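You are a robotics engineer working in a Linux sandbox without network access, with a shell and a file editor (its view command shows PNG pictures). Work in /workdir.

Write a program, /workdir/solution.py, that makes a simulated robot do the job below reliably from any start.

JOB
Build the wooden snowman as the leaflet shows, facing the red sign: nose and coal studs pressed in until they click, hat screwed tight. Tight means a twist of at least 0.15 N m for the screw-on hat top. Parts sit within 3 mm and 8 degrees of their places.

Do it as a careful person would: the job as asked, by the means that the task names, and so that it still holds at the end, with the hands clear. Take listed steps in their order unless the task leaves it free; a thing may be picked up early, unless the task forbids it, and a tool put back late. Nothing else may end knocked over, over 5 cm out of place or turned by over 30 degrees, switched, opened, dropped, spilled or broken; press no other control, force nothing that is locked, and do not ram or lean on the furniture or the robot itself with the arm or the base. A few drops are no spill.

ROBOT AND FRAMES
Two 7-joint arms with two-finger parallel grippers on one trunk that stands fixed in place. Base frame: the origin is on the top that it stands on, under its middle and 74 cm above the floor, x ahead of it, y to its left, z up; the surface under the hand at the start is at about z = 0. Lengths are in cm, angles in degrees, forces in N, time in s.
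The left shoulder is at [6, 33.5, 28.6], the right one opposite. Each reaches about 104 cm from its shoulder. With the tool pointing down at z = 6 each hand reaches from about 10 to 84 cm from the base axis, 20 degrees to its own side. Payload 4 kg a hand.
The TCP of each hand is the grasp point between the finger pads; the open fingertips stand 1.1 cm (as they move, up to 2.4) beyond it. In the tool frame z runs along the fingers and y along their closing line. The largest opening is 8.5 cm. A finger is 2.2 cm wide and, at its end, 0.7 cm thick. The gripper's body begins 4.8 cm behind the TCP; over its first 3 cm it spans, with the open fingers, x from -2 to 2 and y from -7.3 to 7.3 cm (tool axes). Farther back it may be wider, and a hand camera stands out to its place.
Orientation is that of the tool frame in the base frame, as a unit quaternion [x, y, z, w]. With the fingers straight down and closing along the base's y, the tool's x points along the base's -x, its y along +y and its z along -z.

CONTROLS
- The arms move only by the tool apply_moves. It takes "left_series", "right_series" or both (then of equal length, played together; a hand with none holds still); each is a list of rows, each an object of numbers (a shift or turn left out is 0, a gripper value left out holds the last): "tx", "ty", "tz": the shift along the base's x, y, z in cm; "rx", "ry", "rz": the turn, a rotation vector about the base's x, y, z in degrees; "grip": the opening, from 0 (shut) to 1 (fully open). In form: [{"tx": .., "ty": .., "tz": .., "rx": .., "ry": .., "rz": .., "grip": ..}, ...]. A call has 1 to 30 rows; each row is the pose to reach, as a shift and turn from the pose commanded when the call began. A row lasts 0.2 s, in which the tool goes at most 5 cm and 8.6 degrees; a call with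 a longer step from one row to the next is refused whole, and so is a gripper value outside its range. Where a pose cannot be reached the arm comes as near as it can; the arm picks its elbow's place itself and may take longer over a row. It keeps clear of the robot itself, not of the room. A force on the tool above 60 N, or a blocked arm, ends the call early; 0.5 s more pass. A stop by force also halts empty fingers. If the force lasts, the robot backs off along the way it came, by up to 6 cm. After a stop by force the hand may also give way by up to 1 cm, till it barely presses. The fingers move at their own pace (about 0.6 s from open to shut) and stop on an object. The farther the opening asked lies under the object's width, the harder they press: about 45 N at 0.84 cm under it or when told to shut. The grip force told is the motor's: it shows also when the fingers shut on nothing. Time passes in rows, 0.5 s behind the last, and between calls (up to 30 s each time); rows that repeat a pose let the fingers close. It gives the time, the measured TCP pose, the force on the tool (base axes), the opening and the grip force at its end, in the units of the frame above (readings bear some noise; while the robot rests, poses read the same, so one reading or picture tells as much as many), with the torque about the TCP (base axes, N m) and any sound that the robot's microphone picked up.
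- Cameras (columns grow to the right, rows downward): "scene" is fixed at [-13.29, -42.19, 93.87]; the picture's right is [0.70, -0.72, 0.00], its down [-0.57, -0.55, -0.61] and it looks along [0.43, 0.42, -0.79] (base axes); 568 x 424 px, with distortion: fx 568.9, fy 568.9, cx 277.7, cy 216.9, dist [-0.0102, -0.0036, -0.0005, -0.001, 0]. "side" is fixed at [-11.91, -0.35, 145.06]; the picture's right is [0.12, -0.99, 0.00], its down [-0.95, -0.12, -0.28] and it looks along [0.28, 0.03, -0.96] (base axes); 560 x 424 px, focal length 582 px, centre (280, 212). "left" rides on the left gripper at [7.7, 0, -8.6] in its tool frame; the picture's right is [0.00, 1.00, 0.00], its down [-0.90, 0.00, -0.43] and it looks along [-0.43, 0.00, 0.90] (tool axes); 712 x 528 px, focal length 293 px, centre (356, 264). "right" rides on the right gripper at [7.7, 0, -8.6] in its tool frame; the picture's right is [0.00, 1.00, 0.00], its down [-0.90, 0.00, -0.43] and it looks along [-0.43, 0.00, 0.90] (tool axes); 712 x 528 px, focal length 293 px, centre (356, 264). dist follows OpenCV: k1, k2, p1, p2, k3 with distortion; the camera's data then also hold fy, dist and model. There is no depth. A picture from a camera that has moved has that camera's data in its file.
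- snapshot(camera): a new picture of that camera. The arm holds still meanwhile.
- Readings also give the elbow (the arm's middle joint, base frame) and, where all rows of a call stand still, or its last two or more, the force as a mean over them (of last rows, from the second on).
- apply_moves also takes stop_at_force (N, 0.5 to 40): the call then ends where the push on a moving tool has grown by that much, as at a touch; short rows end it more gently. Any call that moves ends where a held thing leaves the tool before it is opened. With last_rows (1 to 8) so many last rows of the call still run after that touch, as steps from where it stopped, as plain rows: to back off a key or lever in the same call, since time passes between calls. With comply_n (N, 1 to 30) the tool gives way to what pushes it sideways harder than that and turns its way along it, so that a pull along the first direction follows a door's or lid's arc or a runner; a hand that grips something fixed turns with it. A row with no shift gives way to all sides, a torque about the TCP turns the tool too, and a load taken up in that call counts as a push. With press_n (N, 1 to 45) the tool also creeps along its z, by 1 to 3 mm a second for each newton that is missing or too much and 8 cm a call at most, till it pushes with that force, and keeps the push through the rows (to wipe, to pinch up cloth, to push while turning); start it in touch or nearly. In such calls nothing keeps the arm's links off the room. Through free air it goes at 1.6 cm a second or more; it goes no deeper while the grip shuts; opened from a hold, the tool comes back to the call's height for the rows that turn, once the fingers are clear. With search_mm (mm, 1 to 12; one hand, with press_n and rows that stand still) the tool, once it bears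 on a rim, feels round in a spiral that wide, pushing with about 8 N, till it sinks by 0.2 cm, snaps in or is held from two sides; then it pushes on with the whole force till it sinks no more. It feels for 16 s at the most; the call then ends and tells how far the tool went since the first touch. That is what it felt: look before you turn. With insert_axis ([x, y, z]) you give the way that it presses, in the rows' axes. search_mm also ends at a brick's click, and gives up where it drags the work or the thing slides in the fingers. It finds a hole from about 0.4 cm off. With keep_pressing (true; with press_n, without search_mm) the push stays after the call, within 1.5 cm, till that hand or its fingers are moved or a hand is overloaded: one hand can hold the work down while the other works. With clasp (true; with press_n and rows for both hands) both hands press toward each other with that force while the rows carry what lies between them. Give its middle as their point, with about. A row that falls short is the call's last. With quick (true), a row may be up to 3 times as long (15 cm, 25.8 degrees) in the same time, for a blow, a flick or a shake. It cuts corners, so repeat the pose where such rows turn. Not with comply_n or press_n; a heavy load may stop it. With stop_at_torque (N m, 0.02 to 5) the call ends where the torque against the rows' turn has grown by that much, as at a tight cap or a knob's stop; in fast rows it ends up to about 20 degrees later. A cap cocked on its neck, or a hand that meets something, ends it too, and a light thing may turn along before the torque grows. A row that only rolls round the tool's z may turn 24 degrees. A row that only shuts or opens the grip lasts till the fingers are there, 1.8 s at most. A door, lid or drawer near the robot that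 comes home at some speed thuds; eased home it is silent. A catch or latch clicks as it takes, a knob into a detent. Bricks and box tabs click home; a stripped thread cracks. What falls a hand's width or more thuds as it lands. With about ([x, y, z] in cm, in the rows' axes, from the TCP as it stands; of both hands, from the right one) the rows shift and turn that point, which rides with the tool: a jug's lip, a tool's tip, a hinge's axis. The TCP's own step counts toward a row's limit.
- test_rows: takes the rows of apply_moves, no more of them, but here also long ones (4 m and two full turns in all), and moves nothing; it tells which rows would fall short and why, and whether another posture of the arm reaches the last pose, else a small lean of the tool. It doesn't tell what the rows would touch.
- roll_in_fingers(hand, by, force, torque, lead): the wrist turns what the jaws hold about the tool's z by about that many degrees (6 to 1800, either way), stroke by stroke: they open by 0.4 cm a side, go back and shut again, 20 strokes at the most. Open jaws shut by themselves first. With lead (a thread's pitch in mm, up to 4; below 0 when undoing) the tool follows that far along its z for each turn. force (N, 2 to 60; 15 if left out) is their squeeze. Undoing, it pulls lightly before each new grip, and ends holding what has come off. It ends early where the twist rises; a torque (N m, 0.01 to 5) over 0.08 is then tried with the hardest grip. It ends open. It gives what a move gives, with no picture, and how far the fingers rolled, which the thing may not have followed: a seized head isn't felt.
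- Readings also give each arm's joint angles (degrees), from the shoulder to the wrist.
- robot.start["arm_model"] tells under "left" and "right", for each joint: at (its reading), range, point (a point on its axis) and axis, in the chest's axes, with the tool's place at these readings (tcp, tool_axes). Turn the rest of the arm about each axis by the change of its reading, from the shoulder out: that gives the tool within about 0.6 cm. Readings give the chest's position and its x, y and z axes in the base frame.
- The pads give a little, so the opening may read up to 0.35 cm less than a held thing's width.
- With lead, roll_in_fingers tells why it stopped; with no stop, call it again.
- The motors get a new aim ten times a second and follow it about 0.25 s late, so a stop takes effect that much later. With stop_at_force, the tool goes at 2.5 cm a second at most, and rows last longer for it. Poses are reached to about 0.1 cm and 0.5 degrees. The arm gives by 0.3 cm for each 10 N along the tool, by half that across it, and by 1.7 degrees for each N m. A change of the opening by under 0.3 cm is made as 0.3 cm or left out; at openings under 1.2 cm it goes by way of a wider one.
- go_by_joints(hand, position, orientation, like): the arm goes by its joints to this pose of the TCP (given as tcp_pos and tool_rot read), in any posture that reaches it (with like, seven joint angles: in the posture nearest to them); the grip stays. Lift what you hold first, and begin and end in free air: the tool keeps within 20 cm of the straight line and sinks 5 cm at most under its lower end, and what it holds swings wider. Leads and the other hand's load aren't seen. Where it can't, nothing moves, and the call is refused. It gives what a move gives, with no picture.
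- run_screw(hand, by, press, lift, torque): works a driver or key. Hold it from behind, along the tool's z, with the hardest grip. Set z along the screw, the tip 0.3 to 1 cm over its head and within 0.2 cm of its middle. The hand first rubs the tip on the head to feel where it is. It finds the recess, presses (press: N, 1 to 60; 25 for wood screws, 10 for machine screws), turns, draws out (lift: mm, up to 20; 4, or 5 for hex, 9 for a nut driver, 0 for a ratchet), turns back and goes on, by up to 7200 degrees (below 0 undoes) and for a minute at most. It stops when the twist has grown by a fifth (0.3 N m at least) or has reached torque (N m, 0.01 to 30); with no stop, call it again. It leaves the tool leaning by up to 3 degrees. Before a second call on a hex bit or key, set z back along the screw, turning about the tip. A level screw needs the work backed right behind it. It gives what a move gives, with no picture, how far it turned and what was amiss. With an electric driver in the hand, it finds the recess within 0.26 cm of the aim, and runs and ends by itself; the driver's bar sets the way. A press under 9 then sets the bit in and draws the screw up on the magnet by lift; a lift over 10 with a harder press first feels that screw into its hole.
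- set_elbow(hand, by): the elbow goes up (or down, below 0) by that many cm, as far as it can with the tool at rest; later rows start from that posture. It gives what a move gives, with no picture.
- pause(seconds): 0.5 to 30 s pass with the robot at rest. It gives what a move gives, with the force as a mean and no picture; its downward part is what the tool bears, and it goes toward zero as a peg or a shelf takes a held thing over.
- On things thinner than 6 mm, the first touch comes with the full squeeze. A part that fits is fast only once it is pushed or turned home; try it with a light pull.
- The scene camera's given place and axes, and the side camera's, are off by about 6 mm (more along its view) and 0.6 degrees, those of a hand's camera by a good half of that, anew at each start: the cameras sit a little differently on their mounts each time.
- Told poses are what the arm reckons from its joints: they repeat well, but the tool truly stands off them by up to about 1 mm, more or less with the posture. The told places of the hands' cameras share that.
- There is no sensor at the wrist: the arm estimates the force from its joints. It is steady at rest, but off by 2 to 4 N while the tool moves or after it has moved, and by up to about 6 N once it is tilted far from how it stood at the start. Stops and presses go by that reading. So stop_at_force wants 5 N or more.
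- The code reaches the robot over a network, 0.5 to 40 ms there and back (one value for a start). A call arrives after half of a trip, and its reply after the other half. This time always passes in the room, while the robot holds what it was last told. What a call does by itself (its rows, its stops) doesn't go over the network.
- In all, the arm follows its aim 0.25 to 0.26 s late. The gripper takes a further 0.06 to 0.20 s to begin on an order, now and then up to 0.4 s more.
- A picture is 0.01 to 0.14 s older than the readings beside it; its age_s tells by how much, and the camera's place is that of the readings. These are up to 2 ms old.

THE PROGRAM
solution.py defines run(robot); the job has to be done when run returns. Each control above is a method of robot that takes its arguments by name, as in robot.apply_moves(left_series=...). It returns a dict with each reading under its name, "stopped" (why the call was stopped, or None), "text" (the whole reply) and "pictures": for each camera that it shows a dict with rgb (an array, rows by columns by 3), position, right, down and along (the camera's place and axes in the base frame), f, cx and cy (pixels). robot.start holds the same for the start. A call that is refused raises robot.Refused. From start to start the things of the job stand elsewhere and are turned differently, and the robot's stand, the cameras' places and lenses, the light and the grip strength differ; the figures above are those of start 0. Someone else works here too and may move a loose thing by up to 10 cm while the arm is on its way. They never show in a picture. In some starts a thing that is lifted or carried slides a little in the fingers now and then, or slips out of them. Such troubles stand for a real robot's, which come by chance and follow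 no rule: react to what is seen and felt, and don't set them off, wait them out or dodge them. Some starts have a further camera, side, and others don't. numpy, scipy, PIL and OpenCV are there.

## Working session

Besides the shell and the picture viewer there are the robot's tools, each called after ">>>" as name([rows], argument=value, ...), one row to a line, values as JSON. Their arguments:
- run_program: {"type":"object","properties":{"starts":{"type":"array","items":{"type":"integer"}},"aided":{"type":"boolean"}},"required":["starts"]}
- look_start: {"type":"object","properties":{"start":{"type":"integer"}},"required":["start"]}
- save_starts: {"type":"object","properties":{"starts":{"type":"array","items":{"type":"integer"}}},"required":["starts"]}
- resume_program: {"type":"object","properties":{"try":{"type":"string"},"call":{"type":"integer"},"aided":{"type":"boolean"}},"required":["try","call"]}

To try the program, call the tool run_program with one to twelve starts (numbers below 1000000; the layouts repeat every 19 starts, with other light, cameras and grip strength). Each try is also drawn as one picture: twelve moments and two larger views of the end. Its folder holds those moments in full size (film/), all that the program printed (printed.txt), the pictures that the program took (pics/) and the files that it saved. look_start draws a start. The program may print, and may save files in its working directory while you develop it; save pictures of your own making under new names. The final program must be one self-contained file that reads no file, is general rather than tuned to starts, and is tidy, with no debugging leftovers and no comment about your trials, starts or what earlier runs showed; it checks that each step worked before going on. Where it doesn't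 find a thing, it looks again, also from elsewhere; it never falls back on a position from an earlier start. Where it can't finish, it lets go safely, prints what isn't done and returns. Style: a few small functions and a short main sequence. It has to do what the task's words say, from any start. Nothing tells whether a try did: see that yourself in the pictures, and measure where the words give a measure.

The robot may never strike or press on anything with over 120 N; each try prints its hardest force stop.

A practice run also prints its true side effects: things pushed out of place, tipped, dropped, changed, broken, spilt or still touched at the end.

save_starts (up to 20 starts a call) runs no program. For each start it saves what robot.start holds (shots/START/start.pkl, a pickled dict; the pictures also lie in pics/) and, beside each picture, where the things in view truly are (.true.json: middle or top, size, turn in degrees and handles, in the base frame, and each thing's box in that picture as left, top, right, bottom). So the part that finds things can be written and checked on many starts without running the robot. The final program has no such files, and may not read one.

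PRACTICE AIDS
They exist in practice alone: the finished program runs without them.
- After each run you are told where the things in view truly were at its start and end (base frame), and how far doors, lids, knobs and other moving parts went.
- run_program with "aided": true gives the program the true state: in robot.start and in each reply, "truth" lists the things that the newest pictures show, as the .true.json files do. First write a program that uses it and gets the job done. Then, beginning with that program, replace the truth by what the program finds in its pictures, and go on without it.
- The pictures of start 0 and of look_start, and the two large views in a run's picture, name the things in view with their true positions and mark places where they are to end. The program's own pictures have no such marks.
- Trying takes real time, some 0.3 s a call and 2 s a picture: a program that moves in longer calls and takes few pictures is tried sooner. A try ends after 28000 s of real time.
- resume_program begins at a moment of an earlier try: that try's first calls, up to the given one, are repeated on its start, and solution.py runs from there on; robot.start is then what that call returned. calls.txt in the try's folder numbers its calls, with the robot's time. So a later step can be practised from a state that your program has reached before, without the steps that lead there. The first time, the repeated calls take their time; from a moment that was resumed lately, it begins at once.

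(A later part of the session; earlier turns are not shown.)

```bash
cd /workdir; cat src/f_3eyes.py
```

```text
# ---------------------------------------------------------------- keeping track of things

THINGS = ('stand', 'board', 'leaflet', *BALLS, 'brim', 'scarf', 'hat', 'tree', 'broom', 'twig1', 'twig2', 'nose',
          'stud1', 'stud2')
PICTURES_NEEDED = dict(stand=2, board=6, leaflet=6)
ROUGHNESS = dict(leaflet=.4, board=.05, broom=.08, twig=.06, scarf=.05, tree=.05, brim=.04)


def point_motion(pose, points):
    """How points that ride on a pose move with its six small shifts and turns."""
    axes = pose[:3, :3].T
    swing = np.radians(np.cross(axes, points[:, None] - pose[:3, 3]))
    return np.concatenate([np.broadcast_to(axes, swing.shape), swing], 1)


def nudged(pose, change):
    return pose @ pose_of(change[:3], Rotation.from_rotvec(change[3:], degrees=True).as_matrix())


class Filter:
    """A Kalman filter over the poses of all things, the cameras' mounts and the arms' errors, fed by outlines."""

    def __init__(self, cell):
        self.cell, self.matches = cell, {name: [] for name in THINGS}
        self.lenses = {arm: Lens(arm) for arm in cell.arms}
        keys = [*cell.arms, *SIDE, *THINGS]
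        self.slots = {key: slice(6 * i, 6 * i + 6) for i, key in enumerate(keys)}
        self.doubt = np.zeros((6 * len(keys), 6 * len(keys)))
        for lens in self.lenses.values():
            self.loosen(lens, lens.pose, (.3, .3, .45, .35, .35, .35))

    def slot(self, node):
        return self.slots[getattr(node, 'name', node)]

    def roll_doubt(self, thing):
        return np.sqrt(abs(np.diag(self.doubt)[self.slot(thing)][5]))

    def reset(self, node):
        self.doubt[self.slot(node)] = self.doubt[:, self.slot(node)] = 0

    def loosen(self, node, frame, spread):
        """Admits that a pose may be off by so many cm and degrees along and about a frame's axes."""
        own = inv(node.pose) @ frame
        spread = np.c_[point_motion(own, np.zeros((1, 3)))[0], np.r_[np.zeros((3, 3)), own[:3, :3].T]].T * spread
        self.doubt[self.slot(node), self.slot(node)] += spread @ spread.T

    def shifts(self, picture, thing, points, out, is_round):
        """How far each point moves outward in the picture with each of the unknowns; a round outline shows no roll."""
        camera, rows = picture.camera, np.zeros((len(points), len(self.doubt)))
        local = apply(inv(camera), points)
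        across = np.c_[out, -(out * local[:, :2]).sum(1) / local[:, 2]] * picture.focus / local[:, 2:] @ camera[:3, :3].T
        links = [(picture.lens, camera, -1), (picture.arm, picture.tool @ picture.arm.local, -1)]
        axis = thing.pose[:3, 2]
        spin = is_round * (point_motion(thing.pose, points)[:, 5] * across).sum(1)
        while thing is not None:
            links.append((thing, thing.pose, 1))
            thing = thing.base
        for node, pose, sign in links:
            motion = np.einsum('nkj,nj->nk', point_motion(pose, points), across)
            rows[:, self.slot(node)] += sign * (motion - np.outer(spin, np.r_[0, 0, 0, axis @ pose[:3, :3]]))
        return rows

    def measure(self, picture, index, change, share):
        """What one patch's edges tell, as normal equations; the patch as a whole may be a little off or swollen."""
        _, thing, piece, _ = picture.patches[index]
        points, pixels, out = picture.rim(index)
        if len(points) < 4:
            return 0
        rows = self.shifts(picture, thing, points, out, piece.facing is None and kind(thing.name) in PROFILES)
        unsure = (np.sqrt(abs((rows @ self.doubt * rows).sum(1))) + 1) * share
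        rough = 0.25 + ROUGHNESS.get(kind(thing.name), 0.02) * picture.focus / norm(points[0] - picture.eye)
        gaps, plain = picture.edges(piece.colour, pixels, out, np.clip(2.5 * unsure + rough, 2, 16))
        trust = plain * (plain > 0.2) / (1 + (gaps / (0.4 + 0.6 * rough + unsure)) ** 2) ** 2
        self.matches[thing.name].extend((plain > 0.2) & (abs(gaps) < 1 + rough))
        full = np.c_[rows, gaps + rows @ change, 0.7 * rough * out, np.full(len(out), rough)] * np.sqrt(trust)[:, None] / 0.6
        full = full.T @ full
        return full[:-3, :-3] - full[:-3, -3:] @ np.linalg.solve(full[-3:, -3:] + np.eye(3), full[-3:, :-3])

    def refine(self, picture, names):
        """Fits the outlines of these things to a picture's edges, and notes which points found their edge."""
        for arm, lens in self.lenses.items():
            if abs(picture.joints[arm] - lens.joints).max() > 12:
                self.reset(arm)
                arm.local, lens.joints = SAME, picture.joints[arm]
                self.loosen(arm, arm.pose, (.07, .07, .07, .1, .1, .1))
        size = len(self.doubt)
        change = np.zeros(size)
        picture.draw(self.cell)
        for share in (1, .7, .4, .2, .1):
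            self.matches.update({name: [] for name in names})
            full = np.zeros((size + 1, size + 1))
            for index, patch in enumerate(picture.patches):
                if patch.thing and patch.thing.name in names:
                    full += self.measure(picture, index, change, share)
            doubt = np.linalg.solve(np.eye(size) + self.doubt @ full[:-1, :-1], self.doubt)
            step, change = doubt @ full[:-1, -1] - change, doubt @ full[:-1, -1]
            for node in (*self.cell.arms, *self.lenses.values(), *self.cell.things.values()):
                node.local = nudged(node.local, step[self.slot(node)])
            picture.draw(self.cell)
        self.doubt = (doubt + doubt.T) / 2

    def fit(self, name):
        """The share of a thing's outline that found its edge in the last picture; 1 if little of it showed."""
        return np.mean(self.matches[name]) if len(self.matches[name]) > 15 else 1


class Lens(Thing):
    """A hand's camera, with the table's colour as it sees it and the posture that the arm's error was found in."""

    def __init__(self, arm):
        super().__init__(arm.hand, arm, MOUNT)
        self.table, self.joints = np.array([130, 165, 140]), np.full(7, np.inf)


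class Eyes(Filter):
    """Finds the things, follows them from picture to picture, and notices when one is gone."""

    def __init__(self, cell):
        super().__init__(cell)
        self.pictures, self.lost, self.riders = [], {}, {}
        self.kit = {name: Thing(name, None, SAME) for name in THINGS}

    def put(self, name, base, local, roll_known=True):
        thing = self.cell.things[name] = self.kit[name]
        thing.base, thing.local = base, local
        self.lost.pop(name, None)
        self.cell.ghosts.pop(name, None)
        self.reset(thing)
        self.unsettle(thing)
        self.loosen(thing, thing.pose, (0, 0, 0, 0, 0, 40 * (name in BALLS and not roll_known)))
        self.cell.things.update({rider: self.kit[rider] for rider in self.riders.pop(name, ())})

    def swap(self, name):
        """Lets a part and its twin change names if both lie loose, and tells whether they did."""
        twins = [thing for thing in self.cell.things.values() if kind(thing.name) == kind(name) and thing.base is None]
        for thing, local in zip(twins, [twin.local for twin in reversed(twins)]):
            self.put(thing.name, None, local, self.roll_doubt(thing) < 15)
        return len(twins) > 1

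    def family(self, name):
        return [name] + [other for other, thing in self.cell.things.items() if thing.rides_on(self.kit[name])]

    def forget(self, name):
        """Notes a thing as lost; the arms still avoid its place. What is on it comes back with it."""
        if name in self.cell.things:
            self.lost[name], self.riders[name] = self.kit[name].pose[:3, 3], self.family(name)[1:]
            self.cell.fastened.discard(name)
            bodies = [self.cell.things.pop(each).body() for each in self.family(name)]
            if not isinstance(self.kit[name].base, Arm):
                self.cell.ghosts[name] = np.vstack(bodies)

    def unsettle(self, thing):
        """Admits that a thing may have moved a little, in the ways that are open to it."""
        pose = thing.pose
        self.loosen(thing, pose, (0, 0, 0, 0, 0, 3 * (thing.name in BALLS or thing.name not in SEATS)))
        if isinstance(thing.base, Arm):
            self.loosen(thing, thing.base.pose @ shift(1.5 * Z), (.2, .02, .2, .5, 2, .5))
        elif thing.base is None:
            lying = abs(pose[2, 2]) < 0.995
            slack = 0.3 if thing.name in SEATS else 0.7
            self.loosen(thing, shift(pose[:3, 3]), (slack, slack, .15 * lying, 0, 0, 5 * lying))
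            self.loosen(thing, pose, (0, 0, 0, 3 * lying, 3 * lying, 0))
        elif thing.name in ON_ROD:
            self.loosen(thing, pose, (.02, .02, .3 * (thing.name == 'hat'), 0, 0, 0))
        elif thing.name not in self.cell.fastened:
            self.loosen(thing, pose @ shift(0.7 * Z), (.02, .02, .2, 2, 2, 0))

    def stir(self, *names):
        """Admits that a touch may have moved the stand and these things."""
        for name, thing in self.cell.things.items():
            if name in ('stand', *names):
                self.unsettle(thing)

    def is_amiss(self, picture, thing, expected):
        """Whether a thing isn't where it is thought to be; one that is expected there has to fit well."""
        shows, own, bare = picture.colouring(thing)
        if expected or self.fit(thing.name) < .5 or shows and bare > .5: log('     see', thing.name, '*' * expected, '%d %.2f %.2f' % (shows, own, bare), len(self.matches[thing.name]), '%.2f' % np.mean(self.matches[thing.name] or [0]))  # DEBUG
        pinned = thing.name in ON_ROD[:-1] and self.cell.is_seated(ON_ROD[ON_ROD.index(thing.name) + 1])
        if pinned or isinstance(thing.base, Arm):
            return False
        sign_shows, red, _ = picture.colouring(thing, ['red'] * (thing.name == 'stand'))
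        unlike = own < 0.35 or self.fit(thing.name) < 0.3 or sign_shows and red < 0.15
        return shows and (bare > 0.7 or expected and unlike)

    def look(self, arm, *expected):
        """Takes a picture and fits all things to it. What is amiss is sought anew, and raises Trouble."""
        picture = Picture(self.cell, arm, self.lenses[arm])
        self.pictures = self.pictures[-7:] + [picture]
        expected += ('stand',) * any(map(self.cell.is_seated, expected))
        self.refine(picture, ('board', *PARTS))
        unfit = [name for name, thing in self.cell.things.items() if name in PARTS and self.fit(name) < 0.45
                 and (name in expected or norm(thing.pose[:3, 3] - picture.eye) < 35)]
        if unfit:
            log('     refit', *['%s %.2f' % (n, self.fit(n)) for n in unfit])  # DEBUG
            for name in 2 * unfit:
                self.unsettle(self.kit[name])
            self.refine(picture, {each for name in unfit for each in self.family(name)})
        amiss = [name for name, thing in self.cell.things.items() if self.is_amiss(picture, thing, name in expected)]
        for name in amiss:
            self.forget(name)
        if amiss:
            self.find(1)
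            raise Trouble(f'not where it should be: {", ".join(amiss)}')

    def is_missing(self, name):
        return name not in self.cell.things and not any(name in riders for riders in self.riders.values())

    def find(self, count, enough=CONVINCING):
        """Seeks what is missing in the last so many pictures, the large things first. Mere hints are noted."""
        pictures = self.pictures[-count:]
        for name in [name for name in THINGS if count >= PICTURES_NEEDED.get(name, 1)]:
            missing = list(filter(self.is_missing, BALLS if name in BALLS else [name]))
            for picture in pictures if missing else ():
                picture.draw(self.cell)
            finds = {rival: locate(self.cell, pictures, rival, self.kit[rival].base is not None) for rival in missing}
            name = max(finds, key=lambda rival: finds[rival].merit, default=None)
            merit, pose, base = finds[name] if name else Find(0, None)
            if merit > enough:
                self.put(name, base, inv(base.pose) @ pose if base else pose, roll_known=False)
                for picture in sorted(pictures, key=lambda picture: norm(picture.eye - pose[:3, 3])):
                    self.refine(picture, self.family(name))
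            elif merit > 0.4 * enough and count > 2:
                self.lost[name] = pose[:3, 3]

    def orient(self, ball, count):
        """Finds how a ball is turned from the last so many pictures, and tells whether that is sure."""
        pose, sure = orientation(self.pictures[-count:], ball)
        if ball.base is None:
            pose = grounded(ball.name, pose, ground(self.cell, pose[None, :3, 3])[0])
        self.put(ball.name, ball.base, inv(ball.base.pose) @ pose if ball.base else pose, roll_known=sure)
        self.refine(self.pictures[-1], [ball.name])
        return sure
```

```bash
cd /workdir; cat src/g_plan.py; cat dev/build.sh dev/log.py
```

```text
# ---------------------------------------------------------------- planning moves

Way = namedtuple('Way', 'value arm index path joints')
# Where a part is to go, from what way off, whether its roll is free, and whether the other hand needs room there.
Goal = namedtuple('Goal', 'pose way any_roll helped', defaults=[False])
ROLLS = turn(Z, np.arange(0, 360, 7.5))
VIEWS = np.concatenate([ROLLS[::2] @ lean(0, tilt) for tilt in range(-90, 60, 15)])
# Where a point may show to a hand's camera: ahead, between the open fingers, or to a side; and what each costs.
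SIGHTS, SIGHT_COSTS = unit([[-.2, 0, 1], [-.62, 0, 1], [-.25, .7, 1], [-.25, -.7, 1]]), np.array([0, .15, .3, .3])
HOVER, LIFT = 8.0, 3.5
SPARE, LOOSE = 1.4, 0.8


def parking(arm):
    pose = shift(10, 62 * SIDE[arm.hand], 38) @ lean(-90 * SIDE[arm.hand], 0)
    return pose, posture(arm.hand, pose, 0, False)[0]


def is_parked(arm):
    return norm(arm.pose[:3, 3] - parking(arm)[0][:3, 3]) < 2


def approach(tools, way):
    """Straight paths that end at these tool poses and begin that far away."""
    shares = np.linspace(1, 0, min(int(norm(way, axis=-1).max() / 1.2), 8) + 2)
    return shift(shares[:, None] * np.reshape(way, (-1, 1, 3))) @ tools[:, None]


def rate(cell, arm, paths, widths, skip=()):
    """For each path of tool poses: how roomy and easy it is (up to 1; below 0: impossible), and its first posture."""
    spheres = cell.obstacles(arm, skip, planning=True)
    near = spheres[norm(spheres[:, :3] - paths[:, -1, :3, 3].mean(0), axis=1) - spheres[:, 3] < 55]
    merit, joints = np.ones(len(paths)), np.zeros((len(paths), 7))
    for tools in paths.swapaxes(0, 1)[::-1]:
        for width in widths:
            able = merit > 0
            room, height = hand_gaps(tools[able], width, near)
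            tips, rest = room[:, :4].min(1), np.minimum(room, height)[:, 4:].min(1)
            clear = (tips > 0.08) & (rest > 0.15) & (height.min(1) > 0.08)
            value = 0.4 * np.minimum(tips / 0.8, 1) + 0.6 * np.minimum(rest / 1.8, 1)
            merit[able] = np.minimum(merit[able], np.where(clear, value, -1))
    able = merit > 0
    if able.any():
        few = np.unique(np.linspace(0, paths.shape[1] - 1, 4).round().astype(int))
        ease, joints[able] = best_postures(arm.hand, paths[able][:, few], spheres, arm.joints)
        merit[able] = np.where(ease > 0, (merit[able] + ease) / 2, -1)
    return merit, joints


def crossing(cell, arm, tools):
    """The cost of reaching across the table, and past the other arm while that is at work."""
    wrists, other = tools[:, :3] @ [0, 0, -HAND, 1], cell.other(arm)
    cost = 0.005 * np.maximum(-SIDE[arm.hand] * heading((wrists - shoulder(arm.hand)).T) - 45, 0)
    past = SIDE[arm.hand] * (apply(other.pose, -HAND * Z)[1] - wrists[:, 1]) + 25
    return cost + 0.025 * np.maximum(past, 0) * cell.is_busy(other)


def pick_best(cell, arm, paths, merit, joints, costs):
    value = merit - costs - crossing(cell, arm, paths[:, -1]) - 0.07 * is_parked(arm)
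    value = value + cell.chance.normal(0, 0.015 + cell.daring, len(merit))
    index = np.argmax(np.where(merit > 0, value, -np.inf))
    return [Way(value[index], arm, index, paths[index], joints[index])] if merit[index] > 0 else []


def best_of(ways):
    return max(ways, key=lambda way: way.value, default=None)


def best_way(cell, paths, widths, skip=(), costs=0, arms=None):
    """The best arm and path among these; None if none is possible."""
    return best_of([way for arm in arms or cell.arms
                    for way in pick_best(cell, arm, paths, *rate(cell, arm, paths, widths, skip), costs)])


def grips(name, pose, hold, tilt):
    """Tool poses in a part's frame, all round its axis; the first comes from above, its fingertips off the ground."""
    yaw, plumb = heading(-pose[2, :2] * np.sign(tilt + 0.1)), angle(pose[:3, 2], Z)
    tilt = np.sign(tilt) * plumb if abs(abs(tilt) - plumb) < 8 else tilt
    tool = pose @ shift(0, 0, hold.height) @ lean(yaw, tilt)
    spare, side, down = tool[2, 3] - max(lowest(name, pose), 0) - hold.ledge - 0.13, abs(tool[2, 0]), -tool[2, 2]
    if down < 0.3:
        return None
    edge = PAD if side < 0.05 else np.clip((spare - hold.depth * down) / side, min(spare / (side + down), PAD), PAD)
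    depth = min(hold.depth, (spare - edge * side) / down)
    if min(edge, depth) < 0.18:
        return None
    return ROLLS @ inv(pose) @ tool @ shift(np.sign(tool[2, 0]) * (PAD - edge), 0, depth - fingertip(hold.width))


def lift_of(part):
    """The way that a part is lifted: out of its hole, or straight up."""
    return LIFT * (part.pose[:3, 2] if isinstance(part.base, Thing) else Z)


def delivering(cell, arm, tools, goal):
    """The paths on which these tool poses bring a part to its goal, and their costs."""
    barring = np.maximum(SIDE[arm.hand] * tools[:, 1, 2] - 0.15, 0)
    return approach(tools, goal.way), crossing(cell, arm, tools) + 2 * barring * goal.helped


def delivery_merit(cell, arm, around, goal, hold, skip):
    """How well an arm can bring a part to its goal with each of these grips; below 0: not at all."""
    paths, costs = delivering(cell, arm, goal.pose @ around, goal)
    merit = rate(cell, arm, paths, (hold.width, hold.width + LOOSE), skip)[0]
    return np.where((merit > 0) & (costs < 0.7), np.maximum(merit - costs, 0.01), -1)


def plan_transfer(cell, part, goal, holds):
    """How to take a part so that it can be brought to a goal: the way to it, the grip and the hold."""
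    name, pose, lift, best, cost = part.name, part.pose, lift_of(part), None, 0
    for hold, tilt in [(hold, tilt) for hold in holds for tilt in hold.tilts]:
        around = grips(name, pose, hold, tilt)
        if around is None or best and best[0].value > 0.9 - cost:
            continue
        level = abs((pose @ around)[:, 2, 1]) < 0.15
        tools, widths = pose @ around[level], (hold.width, min(hold.width + SPARE, OPEN))
        paths = np.concatenate([approach(tools, -HOVER * tools[:, :3, 2]), approach(tools, lift)[:, ::-1]], 1)
        for arm in cell.arms if level.any() else ():
            merit, joints = rate(cell, arm, paths, widths, [name])
            if merit.max() > 0:
                ends = delivery_merit(cell, arm, around, goal, hold, [name])
                merit = np.minimum(merit, ends.max() if goal.any_roll else ends[level])
            for found in pick_best(cell, arm, paths, merit, joints, cost):
                if best is None or found.value > best[0].value:
                    best = found, around[level][found.index], hold
        cost += 0.08 * (best is not None)
    return best


def clearance(cell, arm, spheres, postures):
    """The room that the arm, the hand and its load have in each posture, and where TCP and wrist are."""
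    tools, elbow, wrist = forward(arm.hand, postures)
    room, load = np.minimum(*hand_gaps(tools, arm.width, spheres)).min(1), cell.load(arm)
    room = np.minimum(room, arm_gap(arm.hand, tools, elbow, wrist, spheres) + 1)
    if load:
        body = placed(load.local, BODIES[kind(load.name)])
        centres = carried(tools, body[:, :3])
        room = np.minimum(room, (centres[..., 2] - body[:, 3]).min(1))
        for i, part in enumerate(centres):
            near = spheres[norm(spheres[:, :3] - part[0], axis=1) - spheres[:, 3] < 20]
            gaps = norm(part[:, None] - near[:, :3], axis=-1) - near[:, 3] - body[:, 3:]
            room[i] = gaps.min(initial=room[i])
    return room, np.c_[tools[:, :3, 3], wrist / 3]


def between(corners, degrees):
    legs = [np.linspace(a, b, int((abs(b - a) * JOINT_EFFORT).max() / degrees) + 2)[1:]
            for a, b in zip(corners, corners[1:]) if abs(b - a).max() > 0.5]
    return np.vstack([corners[:1]] + legs)


def displaced(hand, joints, way, back=0):
    """The posture with the tool shifted and drawn back, as far as the arm gets."""
    for share in (1, 0.7, 0.4):
        pose = shift(share * way) @ forward(hand, joints)[0] @ shift(0, 0, -share * back)
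        found = nearest_posture(hand, pose, joints) if norm(way) + back else None
        if found is not None and joint_margin(found) > 0:
            return found
    return joints


def arches(cell, arm, ends):
    """Ever higher ways between two postures; with a load, side steps are tried before more height."""
    places = forward(arm.hand, ends)[0][:, :3, 3]
    for height, attempt in itertools.product(range(3, 39, 5), range(8 if cell.load(arm) else 2)):
        tops = [displaced(arm.hand, end, max(height - place[2], 0) * Z, cell.chance.uniform(0, 6) * (attempt > 0))
                for end, place in zip(ends, places)]
        middle = np.mean(tops, axis=0)
        aside = forward(arm.hand, np.array(tops))[0][:, :3, 3].mean(0) + cell.chance.normal(0, [11, 11, 2])
        middle = displaced(arm.hand, middle, (aside - forward(arm.hand, middle)[0][:3, 3]) * (attempt > 0))
        yield [ends[0], tops[0], middle, tops[1], ends[1]]


def grown_way(cell, arm, ends, is_free):
    """A way between two postures, by growing a tree of free moves from either end till they meet."""
    trees = [[ends[0]]], [[ends[1]]]
    for attempt in range(400):
        order = trees[::1 if attempt % 2 else -1]
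        target = order[0][cell.chance.integers(len(order[0]))][-1] + cell.chance.normal(0, 6, 7)
        target = displaced(arm.hand, target, cell.chance.normal(0, 10, 3) + 4 * Z, cell.chance.uniform(0, 8))
        tips = []
        for tree in order:
            branch = min(tree, key=lambda branch: abs(branch[-1] - target) @ JOINT_EFFORT)
            line = between([branch[-1], target], 2.5)
            reached = np.cumprod(is_free(line)).sum()
            tips.append(branch + [line[max(reached - 1, 0)]])
            tree += tips[-1:] * int(reached > 2)
            met, target = reached == len(line), tips[-1][-1]
        if met:
            first, last = tips[::1 if attempt % 2 else -1]
            return first + last[-2::-1]
    raise Trouble(f'there is no free way for the {arm.hand} arm')


def route(cell, arm, joints):
    """Postures that lead to these joint angles clear of everything; near both ends the room may be less."""
    start, spheres = nearest_posture(arm.hand, arm.pose, arm.joints), cell.obstacles(arm)
    ends = np.array([arm.joints if start is None else start, joints])
    rooms, places = clearance(cell, arm, spheres, ends)

    def is_free(postures, wanted=1.2):
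        room, where = clearance(cell, arm, spheres, postures)
        needed = np.minimum((rooms + 0.1 * norm(where[:, None] - places, axis=-1)).min(1) - 0.2, wanted)
        return (room > needed) & (joint_margin(postures) > min(joint_margin(ends[0]), -4) - 1)

    for corners in arches(cell, arm, ends):
        if is_free(between(corners, 2.5), 1.8).all():
            return corners
    log('   tree search')  # DEBUG
    corners, short = grown_way(cell, arm, ends, is_free), []
    while corners:
        farthest = next((i for i in range(len(corners) - 1, 1, -1) if is_free(between(corners[:i + 1:i], 2.5)).all()), 1)
        short, corners = short + corners[:1], corners[farthest:]
    return short


def drive(cell, arm, corners):
    """Follows a route in hops, short ones with a load."""
    for joints in between(corners, 20 if cell.load(arm) else 55)[1:]:
        arm.hop(forward(arm.hand, joints)[0], joints)


def park(cell, arm):
    """Takes an arm out of the way; if the other one bars its way, that one goes first."""
    if is_parked(arm):
        return
    try:
        corners = route(cell, arm, parking(arm)[1])
    except Trouble:
        drive(cell, cell.other(arm), route(cell, cell.other(arm), parking(cell.other(arm))[1]))
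        corners = route(cell, arm, parking(arm)[1])
    drive(cell, arm, corners)


def reach(cell, way, width, purpose):
    """Brings an arm to the start of a way, the other one parked, and notes where it will go and how it gets out."""
    if way is None:
        raise Trouble(f'there is no way {purpose}')
    arm, empty = way.arm, cell.load(way.arm) is None
    if not cell.is_busy(cell.other(arm)):
        park(cell, cell.other(arm))
    if empty:
        arm.fingers(min(width, arm.width))
    drive(cell, arm, route(cell, arm, way.joints))
    if norm(arm.pose[:3, 3] - way.path[0, :3, 3]) > 0.5:
        arm.move(way.path[0])
    if empty:
        arm.fingers(width)
    ahead = [nearest_posture(arm.hand, tool, arm.joints) for tool in way.path[[len(way.path) // 2, -1]]]
    arm.way_out, arm.course = (way.path[0, :3, 3], width), [joints for joints in ahead if joints is not None]
    return arm


def back_out(cell, arm):
    """Withdraws a hand the way that it came, opened unless it carries something. A load that sticks is let go."""
    (place, width), arm.way_out, arm.course = arm.way_out or (None, 0), None, []
    arm.ease()
    if place is None or cell.load(arm) and any(arm.step(place - arm.pose[:3, 3], touch=9) for _ in range(2)):
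        return
    if cell.load(arm):
        cell.eyes.forget(cell.load(arm).name)
    arm.fingers(max(width, arm.width))
    if norm(place - arm.pose[:3, 3]) > 0.5:
        arm.step(place - arm.pose[:3, 3], speed=8)


def view(cell, point, directions, distance, arms=None):
    """Brings a free hand to where its camera sees a point from about one of these directions; returns its arm."""
    arms = arms or [arm for arm in cell.arms if not cell.is_busy(arm)]
    sights, turns = np.divmod(np.arange(len(SIGHTS) * len(VIEWS)), len(VIEWS))
    tools = shift(point) @ VIEWS[turns] @ shift(-CAMERA - distance * SIGHTS[sights])
    backs = unit(tools[:, :3] @ [*CAMERA, 1] - point)
    off = np.arccos(np.clip((backs @ unit(np.reshape(directions, (-1, 3))).T).max(1), -1, 1))
    spheres = cell.obstacles(arms[0], planning=True)
    spheres = spheres[norm(spheres[:, :3] - point, axis=1) - spheres[:, 3] < distance]
    hidden = sum((norm(point + far * backs[:, None] - spheres[:, :3], axis=-1) < spheres[:, 3]).any(1)
                 for far in np.geomspace(3.5, distance, 9))
    costs = 2 * off ** 2 + 0.2 * hidden + SIGHT_COSTS[sights]
    for tried in np.array_split(np.argsort(costs), 3):
        if way := best_way(cell, approach(tools[tried], Z / 2), [2, OPEN], costs=costs[tried], arms=arms):
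            break
    arm = reach(cell, way, way and (OPEN if sights[tried[way.index]] == 1 else way.arm.width), 'to look there')
    arm.way_out, arm.course = None, []
    return arm
#!/bin/bash
# build.sh dev|final
cd /workdir
python - "$1" <<'PY'
import glob,sys
s='\n\n'.join(open(f).read().strip('\n')+'\n' for f in sorted(glob.glob('src/[a-z]_*.py')))
if sys.argv[1]=='dev': s+=open('dev/log.py').read()
else: s=''.join(l for l in s.splitlines(True) if '# DEBUG' not in l)
compile(s,'solution.py','exec'); open('solution.py','w').write(s); print(len(s.splitlines()),'lines')
PY

# ================================================================ DEV ONLY
import pickle, time, os
np.set_printoptions(precision=2, suppress=True, linewidth=220)
NAMES = {'snowman stand': 'stand', 'big snowball': 'big', 'middle snowball': 'middle', 'snowman head': 'head', 'knitted scarf ring': 'scarf', 'top hat brim': 'brim', 'twig arm': 'twig', 'little fir tree': 'tree', 'toy broom': 'broom', 'screw-on hat top': 'hat', 'carrot nose': 'nose', 'coal stud': 'stud', 'peg board': 'board', 'snowman leaflet': 'leaflet'}
MIDDLE = dict(stud=1, nose=1.8, twig=3.05, broom=4.4, tree=3.55, hat=1.2, brim=.55, scarf=.45, big=2.7, middle=2.25, head=1.85, stand=9.3, board=.9)
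def true_poses(truth):
    P = []
    for t in truth:
        n = NAMES.get(t['name'])
        if not n: continue
        c = np.array(t['centre'], float); a = t['yaw']
        if n in ('stand', 'big', 'middle', 'head'): T = shift(c[0], c[1], t['foot_top_z'][0]) @ turn(Z, a - 90)
        elif n == 'stud': T = shift(c) @ turn(Z, a + 180) @ turn(Y, 180 - t['tilt']) @ shift(0, 0, -1)
        elif n == 'nose': T = shift(c) @ turn(Z, a) @ turn(Y, t['tilt']) @ shift(0, 0, -1.8)
        elif n == 'leaflet': T = shift(c[0], c[1], 0) @ turn(Z, a) @ shift(0, -9.65, 0)
        else: T = shift(c[0], c[1], t['foot_top_z'][0]) @ turn(Z, a)
        P.append((n, T, t))
    return P
LOGFILE = 'log.txt'
def log(*a):
    open(LOGFILE, 'a').write(' '.join(str(x) for x in a) + '\n')
class Spy:
    def __init__(s, robot):
        s.robot, s.n, s.start, s.Refused, s.last = robot, 0, robot.start, robot.Refused, robot.start
    def __getattr__(s, name):
        def call(**kw):
            s.n += 1
            try: r = getattr(s.robot, name)(**kw)
            except s.Refused as e:
                log(f'[{s.n}] {name} REFUSED {e}'); raise
            s.last = r
            if name == 'snapshot': return r
            h = kw.get('hand') or ('left' if 'left_series' in kw else 'right'); g = lambda k: np.array(r[h + '_' + k])
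            opt = {k: v for k, v in kw.items() if k in ('stop_at_force', 'press_n', 'search_mm', 'by', 'stop_at_torque')}
            if 'like' in kw: opt = 'dq %d' % abs(g('joint angles') - kw['like']).max()
            ex = {k: v for k, v in r.items() if not k.startswith(('left_', 'right_', 'chest', 'left joints', 'right joints', 'stopped', 'stops so')) and k not in ('text', 'truth', 'pictures', 't')}
            log(f"[{s.n}] {r['t']:.0f}s", name[:5], h[0], g('tcp_pos'), 'F', g('contact_force'), 'w', g('gripper_width'), g('joint angles').round().astype(int), opt or '', ex or '', (r['stopped'] or '')[:90], 'REACH' if 'out of reach' in r['text'] else '')
            return r
        return call
def traced(f):
    def g(cell, *a, **k):
        log('>>', f.__name__, *[x for x in a if isinstance(x, str)])
        try: return f(cell, *a, **k)
        except Trouble as e:
            if not hasattr(e, 'told'): log('!!', f.__name__, e)
            e.told = 1; raise
    g.__name__ = f.__name__
    return g
for _n in 'survey search face inspect take put_down set_aside set_up fetch insert straighten click_in hold_stand screw_tight clear_away nudge'.split():
    if _n in globals(): globals()[_n] = traced(globals()[_n])
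_plan_transfer = plan_transfer
def plan_transfer(cell, part, goal, holds):
    t = time.process_time(); p = _plan_transfer(cell, part, goal, holds)
    log('   plan', part.name, part.pose[:3, 3], goal.pose[:3, 3], None if p is None else (p[0].arm.hand, round(float(p[0].value), 2), 'h', p[2].height, 'tilt %.0f' % angle(-p[1][:3, 2], Z), 'cam', 'low' if p[1][2, 0] < 0 else 'high'), '%.1fs' % (time.process_time() - t))
    return p
_reach = reach
def reach(cell, way, width, purpose):
    if way: log('   way', purpose, way.arm.hand, round(float(way.value), 2), 'z', way.path[-1][:3, 2], 'x', way.path[-1][:3, 0])
    return _reach(cell, way, width, purpose)
def state_of(cell):
    key = lambda b: getattr(b, 'hand', None) or getattr(b, 'name', None)
    return dict(things={n: (key(t.base), t.local) for n, t in cell.things.items()}, handled={n: key(t.base) for n, t in cell.eyes.kit.items()}, doubt=cell.eyes.doubt.astype(np.float32), clutter=cell.clutter, site=cell.site, fastened=set(cell.fastened), ghosts=dict(cell.ghosts), riders=dict(cell.eyes.riders),
                arms={a.hand: dict(local=a.local, bias=a.bias, held_width=a.held_width, way_out=a.way_out, course=a.course, attempts=a.attempts) for a in cell.arms}, lenses={l.name: dict(local=l.local, table=l.table, joints=l.joints) for l in cell.eyes.lenses.values()})
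def restore(cell, s):
    bases = {**{a.hand: a for a in cell.arms}, **cell.eyes.kit, None: None}; cell.things.clear()
    for n, b in s['handled'].items(): cell.eyes.kit[n].base = bases[b]
    for n, (b, local) in s['things'].items():
        t = cell.things[n] = cell.eyes.kit[n]; t.base, t.local = bases[b], local
    cell.eyes.doubt, cell.clutter, cell.site, cell.fastened = s['doubt'].astype(float), s['clutter'], s['site'], set(s['fastened'])
    cell.ghosts, cell.eyes.riders = s.get('ghosts', {}), s.get('riders', {})
    for a in cell.arms: a.__dict__.update(s['arms'][a.hand]); cell.eyes.lenses[a].__dict__.update(s['lenses'][a.hand])
def errors(cell, truth):
    E = {}
    for m, t in cell.things.items():
        C = [(apply(t.pose, MIDDLE[n] * Z) - tr['centre'], T, tr) for n, T, tr in true_poses(truth) if n == kind(m) and n in MIDDLE]
        if C:
            d, T, tr = min(C, key=lambda c: norm(c[0]))
            if norm(d) < 2.5 or kind(m) not in ('stud', 'twig') or len(C) > 1:
                E[m] = d, (heading(t.pose[:, 0]) - heading(T[:, 0]) + 180) % 360 - 180 if m in ('stand', *BALLS) else angle(t.pose[:3, 2], Z) - (180 - tr['tilt'] if kind(m) == 'stud' else tr['tilt'])
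    return E
_look = Eyes.look
OPS, DEPTH = [], [0]
def recorded(f):
    def g(s, *a, **k):
        if not DEPTH[0]: OPS.append((f.__name__, [('node', getattr(x, 'hand', None) or x.name) if isinstance(x, (Arm, Thing)) else x for x in a], k))
        DEPTH[0] += 1
        try: return f(s, *a, **k)
        finally: DEPTH[0] -= 1
    return g
for _n in 'put forget unsettle stir find orient swap'.split(): setattr(Eyes, _n, recorded(getattr(Eyes, _n)))
def spied_look(s, arm, *expected):
    cell = s.cell; before = state_of(cell); s.k = getattr(s, 'k', 0) + 1
    log(f'[{cell.robot.n + 1}] look {s.k}', arm.hand, *expected[:2])
    ops = OPS[:]; OPS.clear(); DEPTH[0] += 1
    try: _look(s, arm, *expected)
    finally:
        DEPTH[0] -= 1
        r = {**arm.reply, **cell.robot.last}
        if 'pictures' in r and arm.hand in r['pictures']:
            r['pictures'] = {arm.hand: {k: v for k, v in r['pictures'][arm.hand].items() if k != 'rgb'}}
            pickle.dump(dict(before=before, ops=ops, reply=r, hand=arm.hand, expected=expected, call=cell.robot.n), open('look_%03d.pkl' % s.k, 'wb'))
        if 'truth' in r:
            E = errors(cell, r['truth']); ref = E.get('stand', [0 * Z])[0]; out = []
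            for m, (d, a) in E.items():
                t = cell.things[m]; d = d - ref * (t.base is not None)
                if t.base in cell.arms or m in expected[:2] or norm(d) > .3 or abs(a) > 4 and (m not in BALLS or s.roll_doubt(t) < 15): out.append(f"{m}{'*' * (t.base in cell.arms)}{d}{a:.0f}")
            if out: log('     err', *out)
Eyes.look = spied_look
_run = run
_next_step, T0 = next_step, time.time()
def next_step(cell):
    if time.time() - T0 > 4500 and LOGFILE == 'log.txt': print('DEV TIME CAP'); return None
    return _next_step(cell)
def run(robot):
    t, w = time.process_time(), time.time()
    try: _run(Spy(robot))
    finally: log('cpu', time.process_time() - t, 'real', time.time() - w)
```

```bash
cd /workdir; for s in 312 313 314 315 318 324 325 326 327 328 329 330; do echo "== $s"; grep -h '!!' runs/027_start$s/log.txt | head -12; done; cat dev/ctx.py; cat dev/t29.py
```

```text
== 312
!! take not where it should be: head
!! set_aside the stud could not be gripped as it lay
!! insert not where it should be: nose
== 313
!! take the part slipped out of the fingers
!! take the fingers missed the scarf
!! insert the head did not go in
== 314
== 315
== 318
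!! insert the nose did not go in
!! insert the part slipped out of the fingers
!! put_down not where it should be: tree
!! put_down not where it should be: tree
== 324
!! insert the stud did not go in
!! set_aside the nose could not be gripped as it lay
== 325
!! insert the broom did not go in
!! insert the broom did not go in
!! take not where it should be: broom
== 326
!! insert the nose did not go in
!! insert the nose did not go in
== 327
!! insert the stud did not go in
== 328
!! search the stand is not in sight
!! take not where it should be: stand
!! survey not where it should be: stud1
== 329
!! insert the stud did not go in
!! click_in the stud did not click
!! click_in the stud did not click
== 330
!! insert the middle did not go in
!! insert the part slipped out of the fingers
!! set_aside the twig could not be gripped as it lay
!! search the twig is not in sight
!! set_aside the twig could not be gripped as it lay
!! search the twig is not in sight
import sys,re,glob
run,pat,b,a=sys.argv[1:5]; L=[l for l in open(glob.glob('/workdir/runs/'+run.replace(':','_start'))[0]+'/log.txt').read().split('\n') if 'go_by' not in l and 'see leaflet' not in l and not re.search('plan .*None',l)]
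last=-1
for i,l in enumerate(L):
    if l.startswith('!!') and re.search(pat,l):
        print('-----')
        for k in range(max(i-int(b),last+1),min(i+int(a)+1,len(L))): print(re.sub(r'\[[-\d ]{20,}\]','',L[k])[:200]); last=k
from rp import *
import re
rows=[]
for run in sorted(sum([glob.glob('/workdir/runs/%s_*'%r) for r in sys.argv[1:]],[])):
    L=open(run+'/log.txt').read()
    for m in re.finditer(r'>> insert (stud\d|nose|twig\d)\n((?:(?!>> (?!hold_stand)).*\n)*)',L):
        name,body=m[1],m[2]
        if 'offset' not in body: continue
        pre=body[:body.index('   offset')]; k=[int(k) for k in re.findall(r'look (\d+) ',pre)][-1]
        dl=pickle.load(open(run+'/look_%03d.pkl'%k,'rb')); dn=pickle.load(open(run+'/look_%03d.pkl'%(k+1),'rb'))
        T0,T1=true_poses(dl['reply']['truth']),true_poses(dn['reply']['truth'])
        g=lambda T,n:[t[2] for t in T if t[0]==n]
        b=SEATS[name].base
        try: mv=np.array(g(T1,b)[0]['centre'])-g(T0,b)[0]['centre'],g(T1,b)[0]['yaw']-g(T0,b)[0]['yaw']
        except Exception: mv=None
        h=re.findall(r"apply \w \[([^\]]*)\] F \[([^\]]*)\].*press_n': 25",pre)[-1]; z=re.findall(r'hold the stand \w+ \S+ z \[([^\]]*)\]',pre)[-1]
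        tail=pre[pre.index("press_n': 25"):]; calls=re.findall(r'apply \w \[([^\]]*)\] F \[([^\]]*)\] w[^\]]*\] (.*)',tail)
        code=''.join('S' if 'search' in r else 'P' if 'press' in r else '!' if 'stopped' in r else '.' for p,F,r in calls)
        err=re.findall(r'err .*'+name+r'\*(\[[^\]]*\]\S*)',pre)[-1]
        nxt=re.findall(r'err .*'+name+r'\*(\[[^\]]*\]\S*)',L[m.end():])[:1] if '!!' in body else ''
        print(run[-3:],name[:5].ljust(5),code.ljust(4),re.search(r'offset (.*)',body)[1].ljust(24),'F',np.array(h[1].split(),float).round(),'z',np.array(z.split(),float).round(1),'moved',mv and (mv[0],mv[1]),'err',err,nxt)
```

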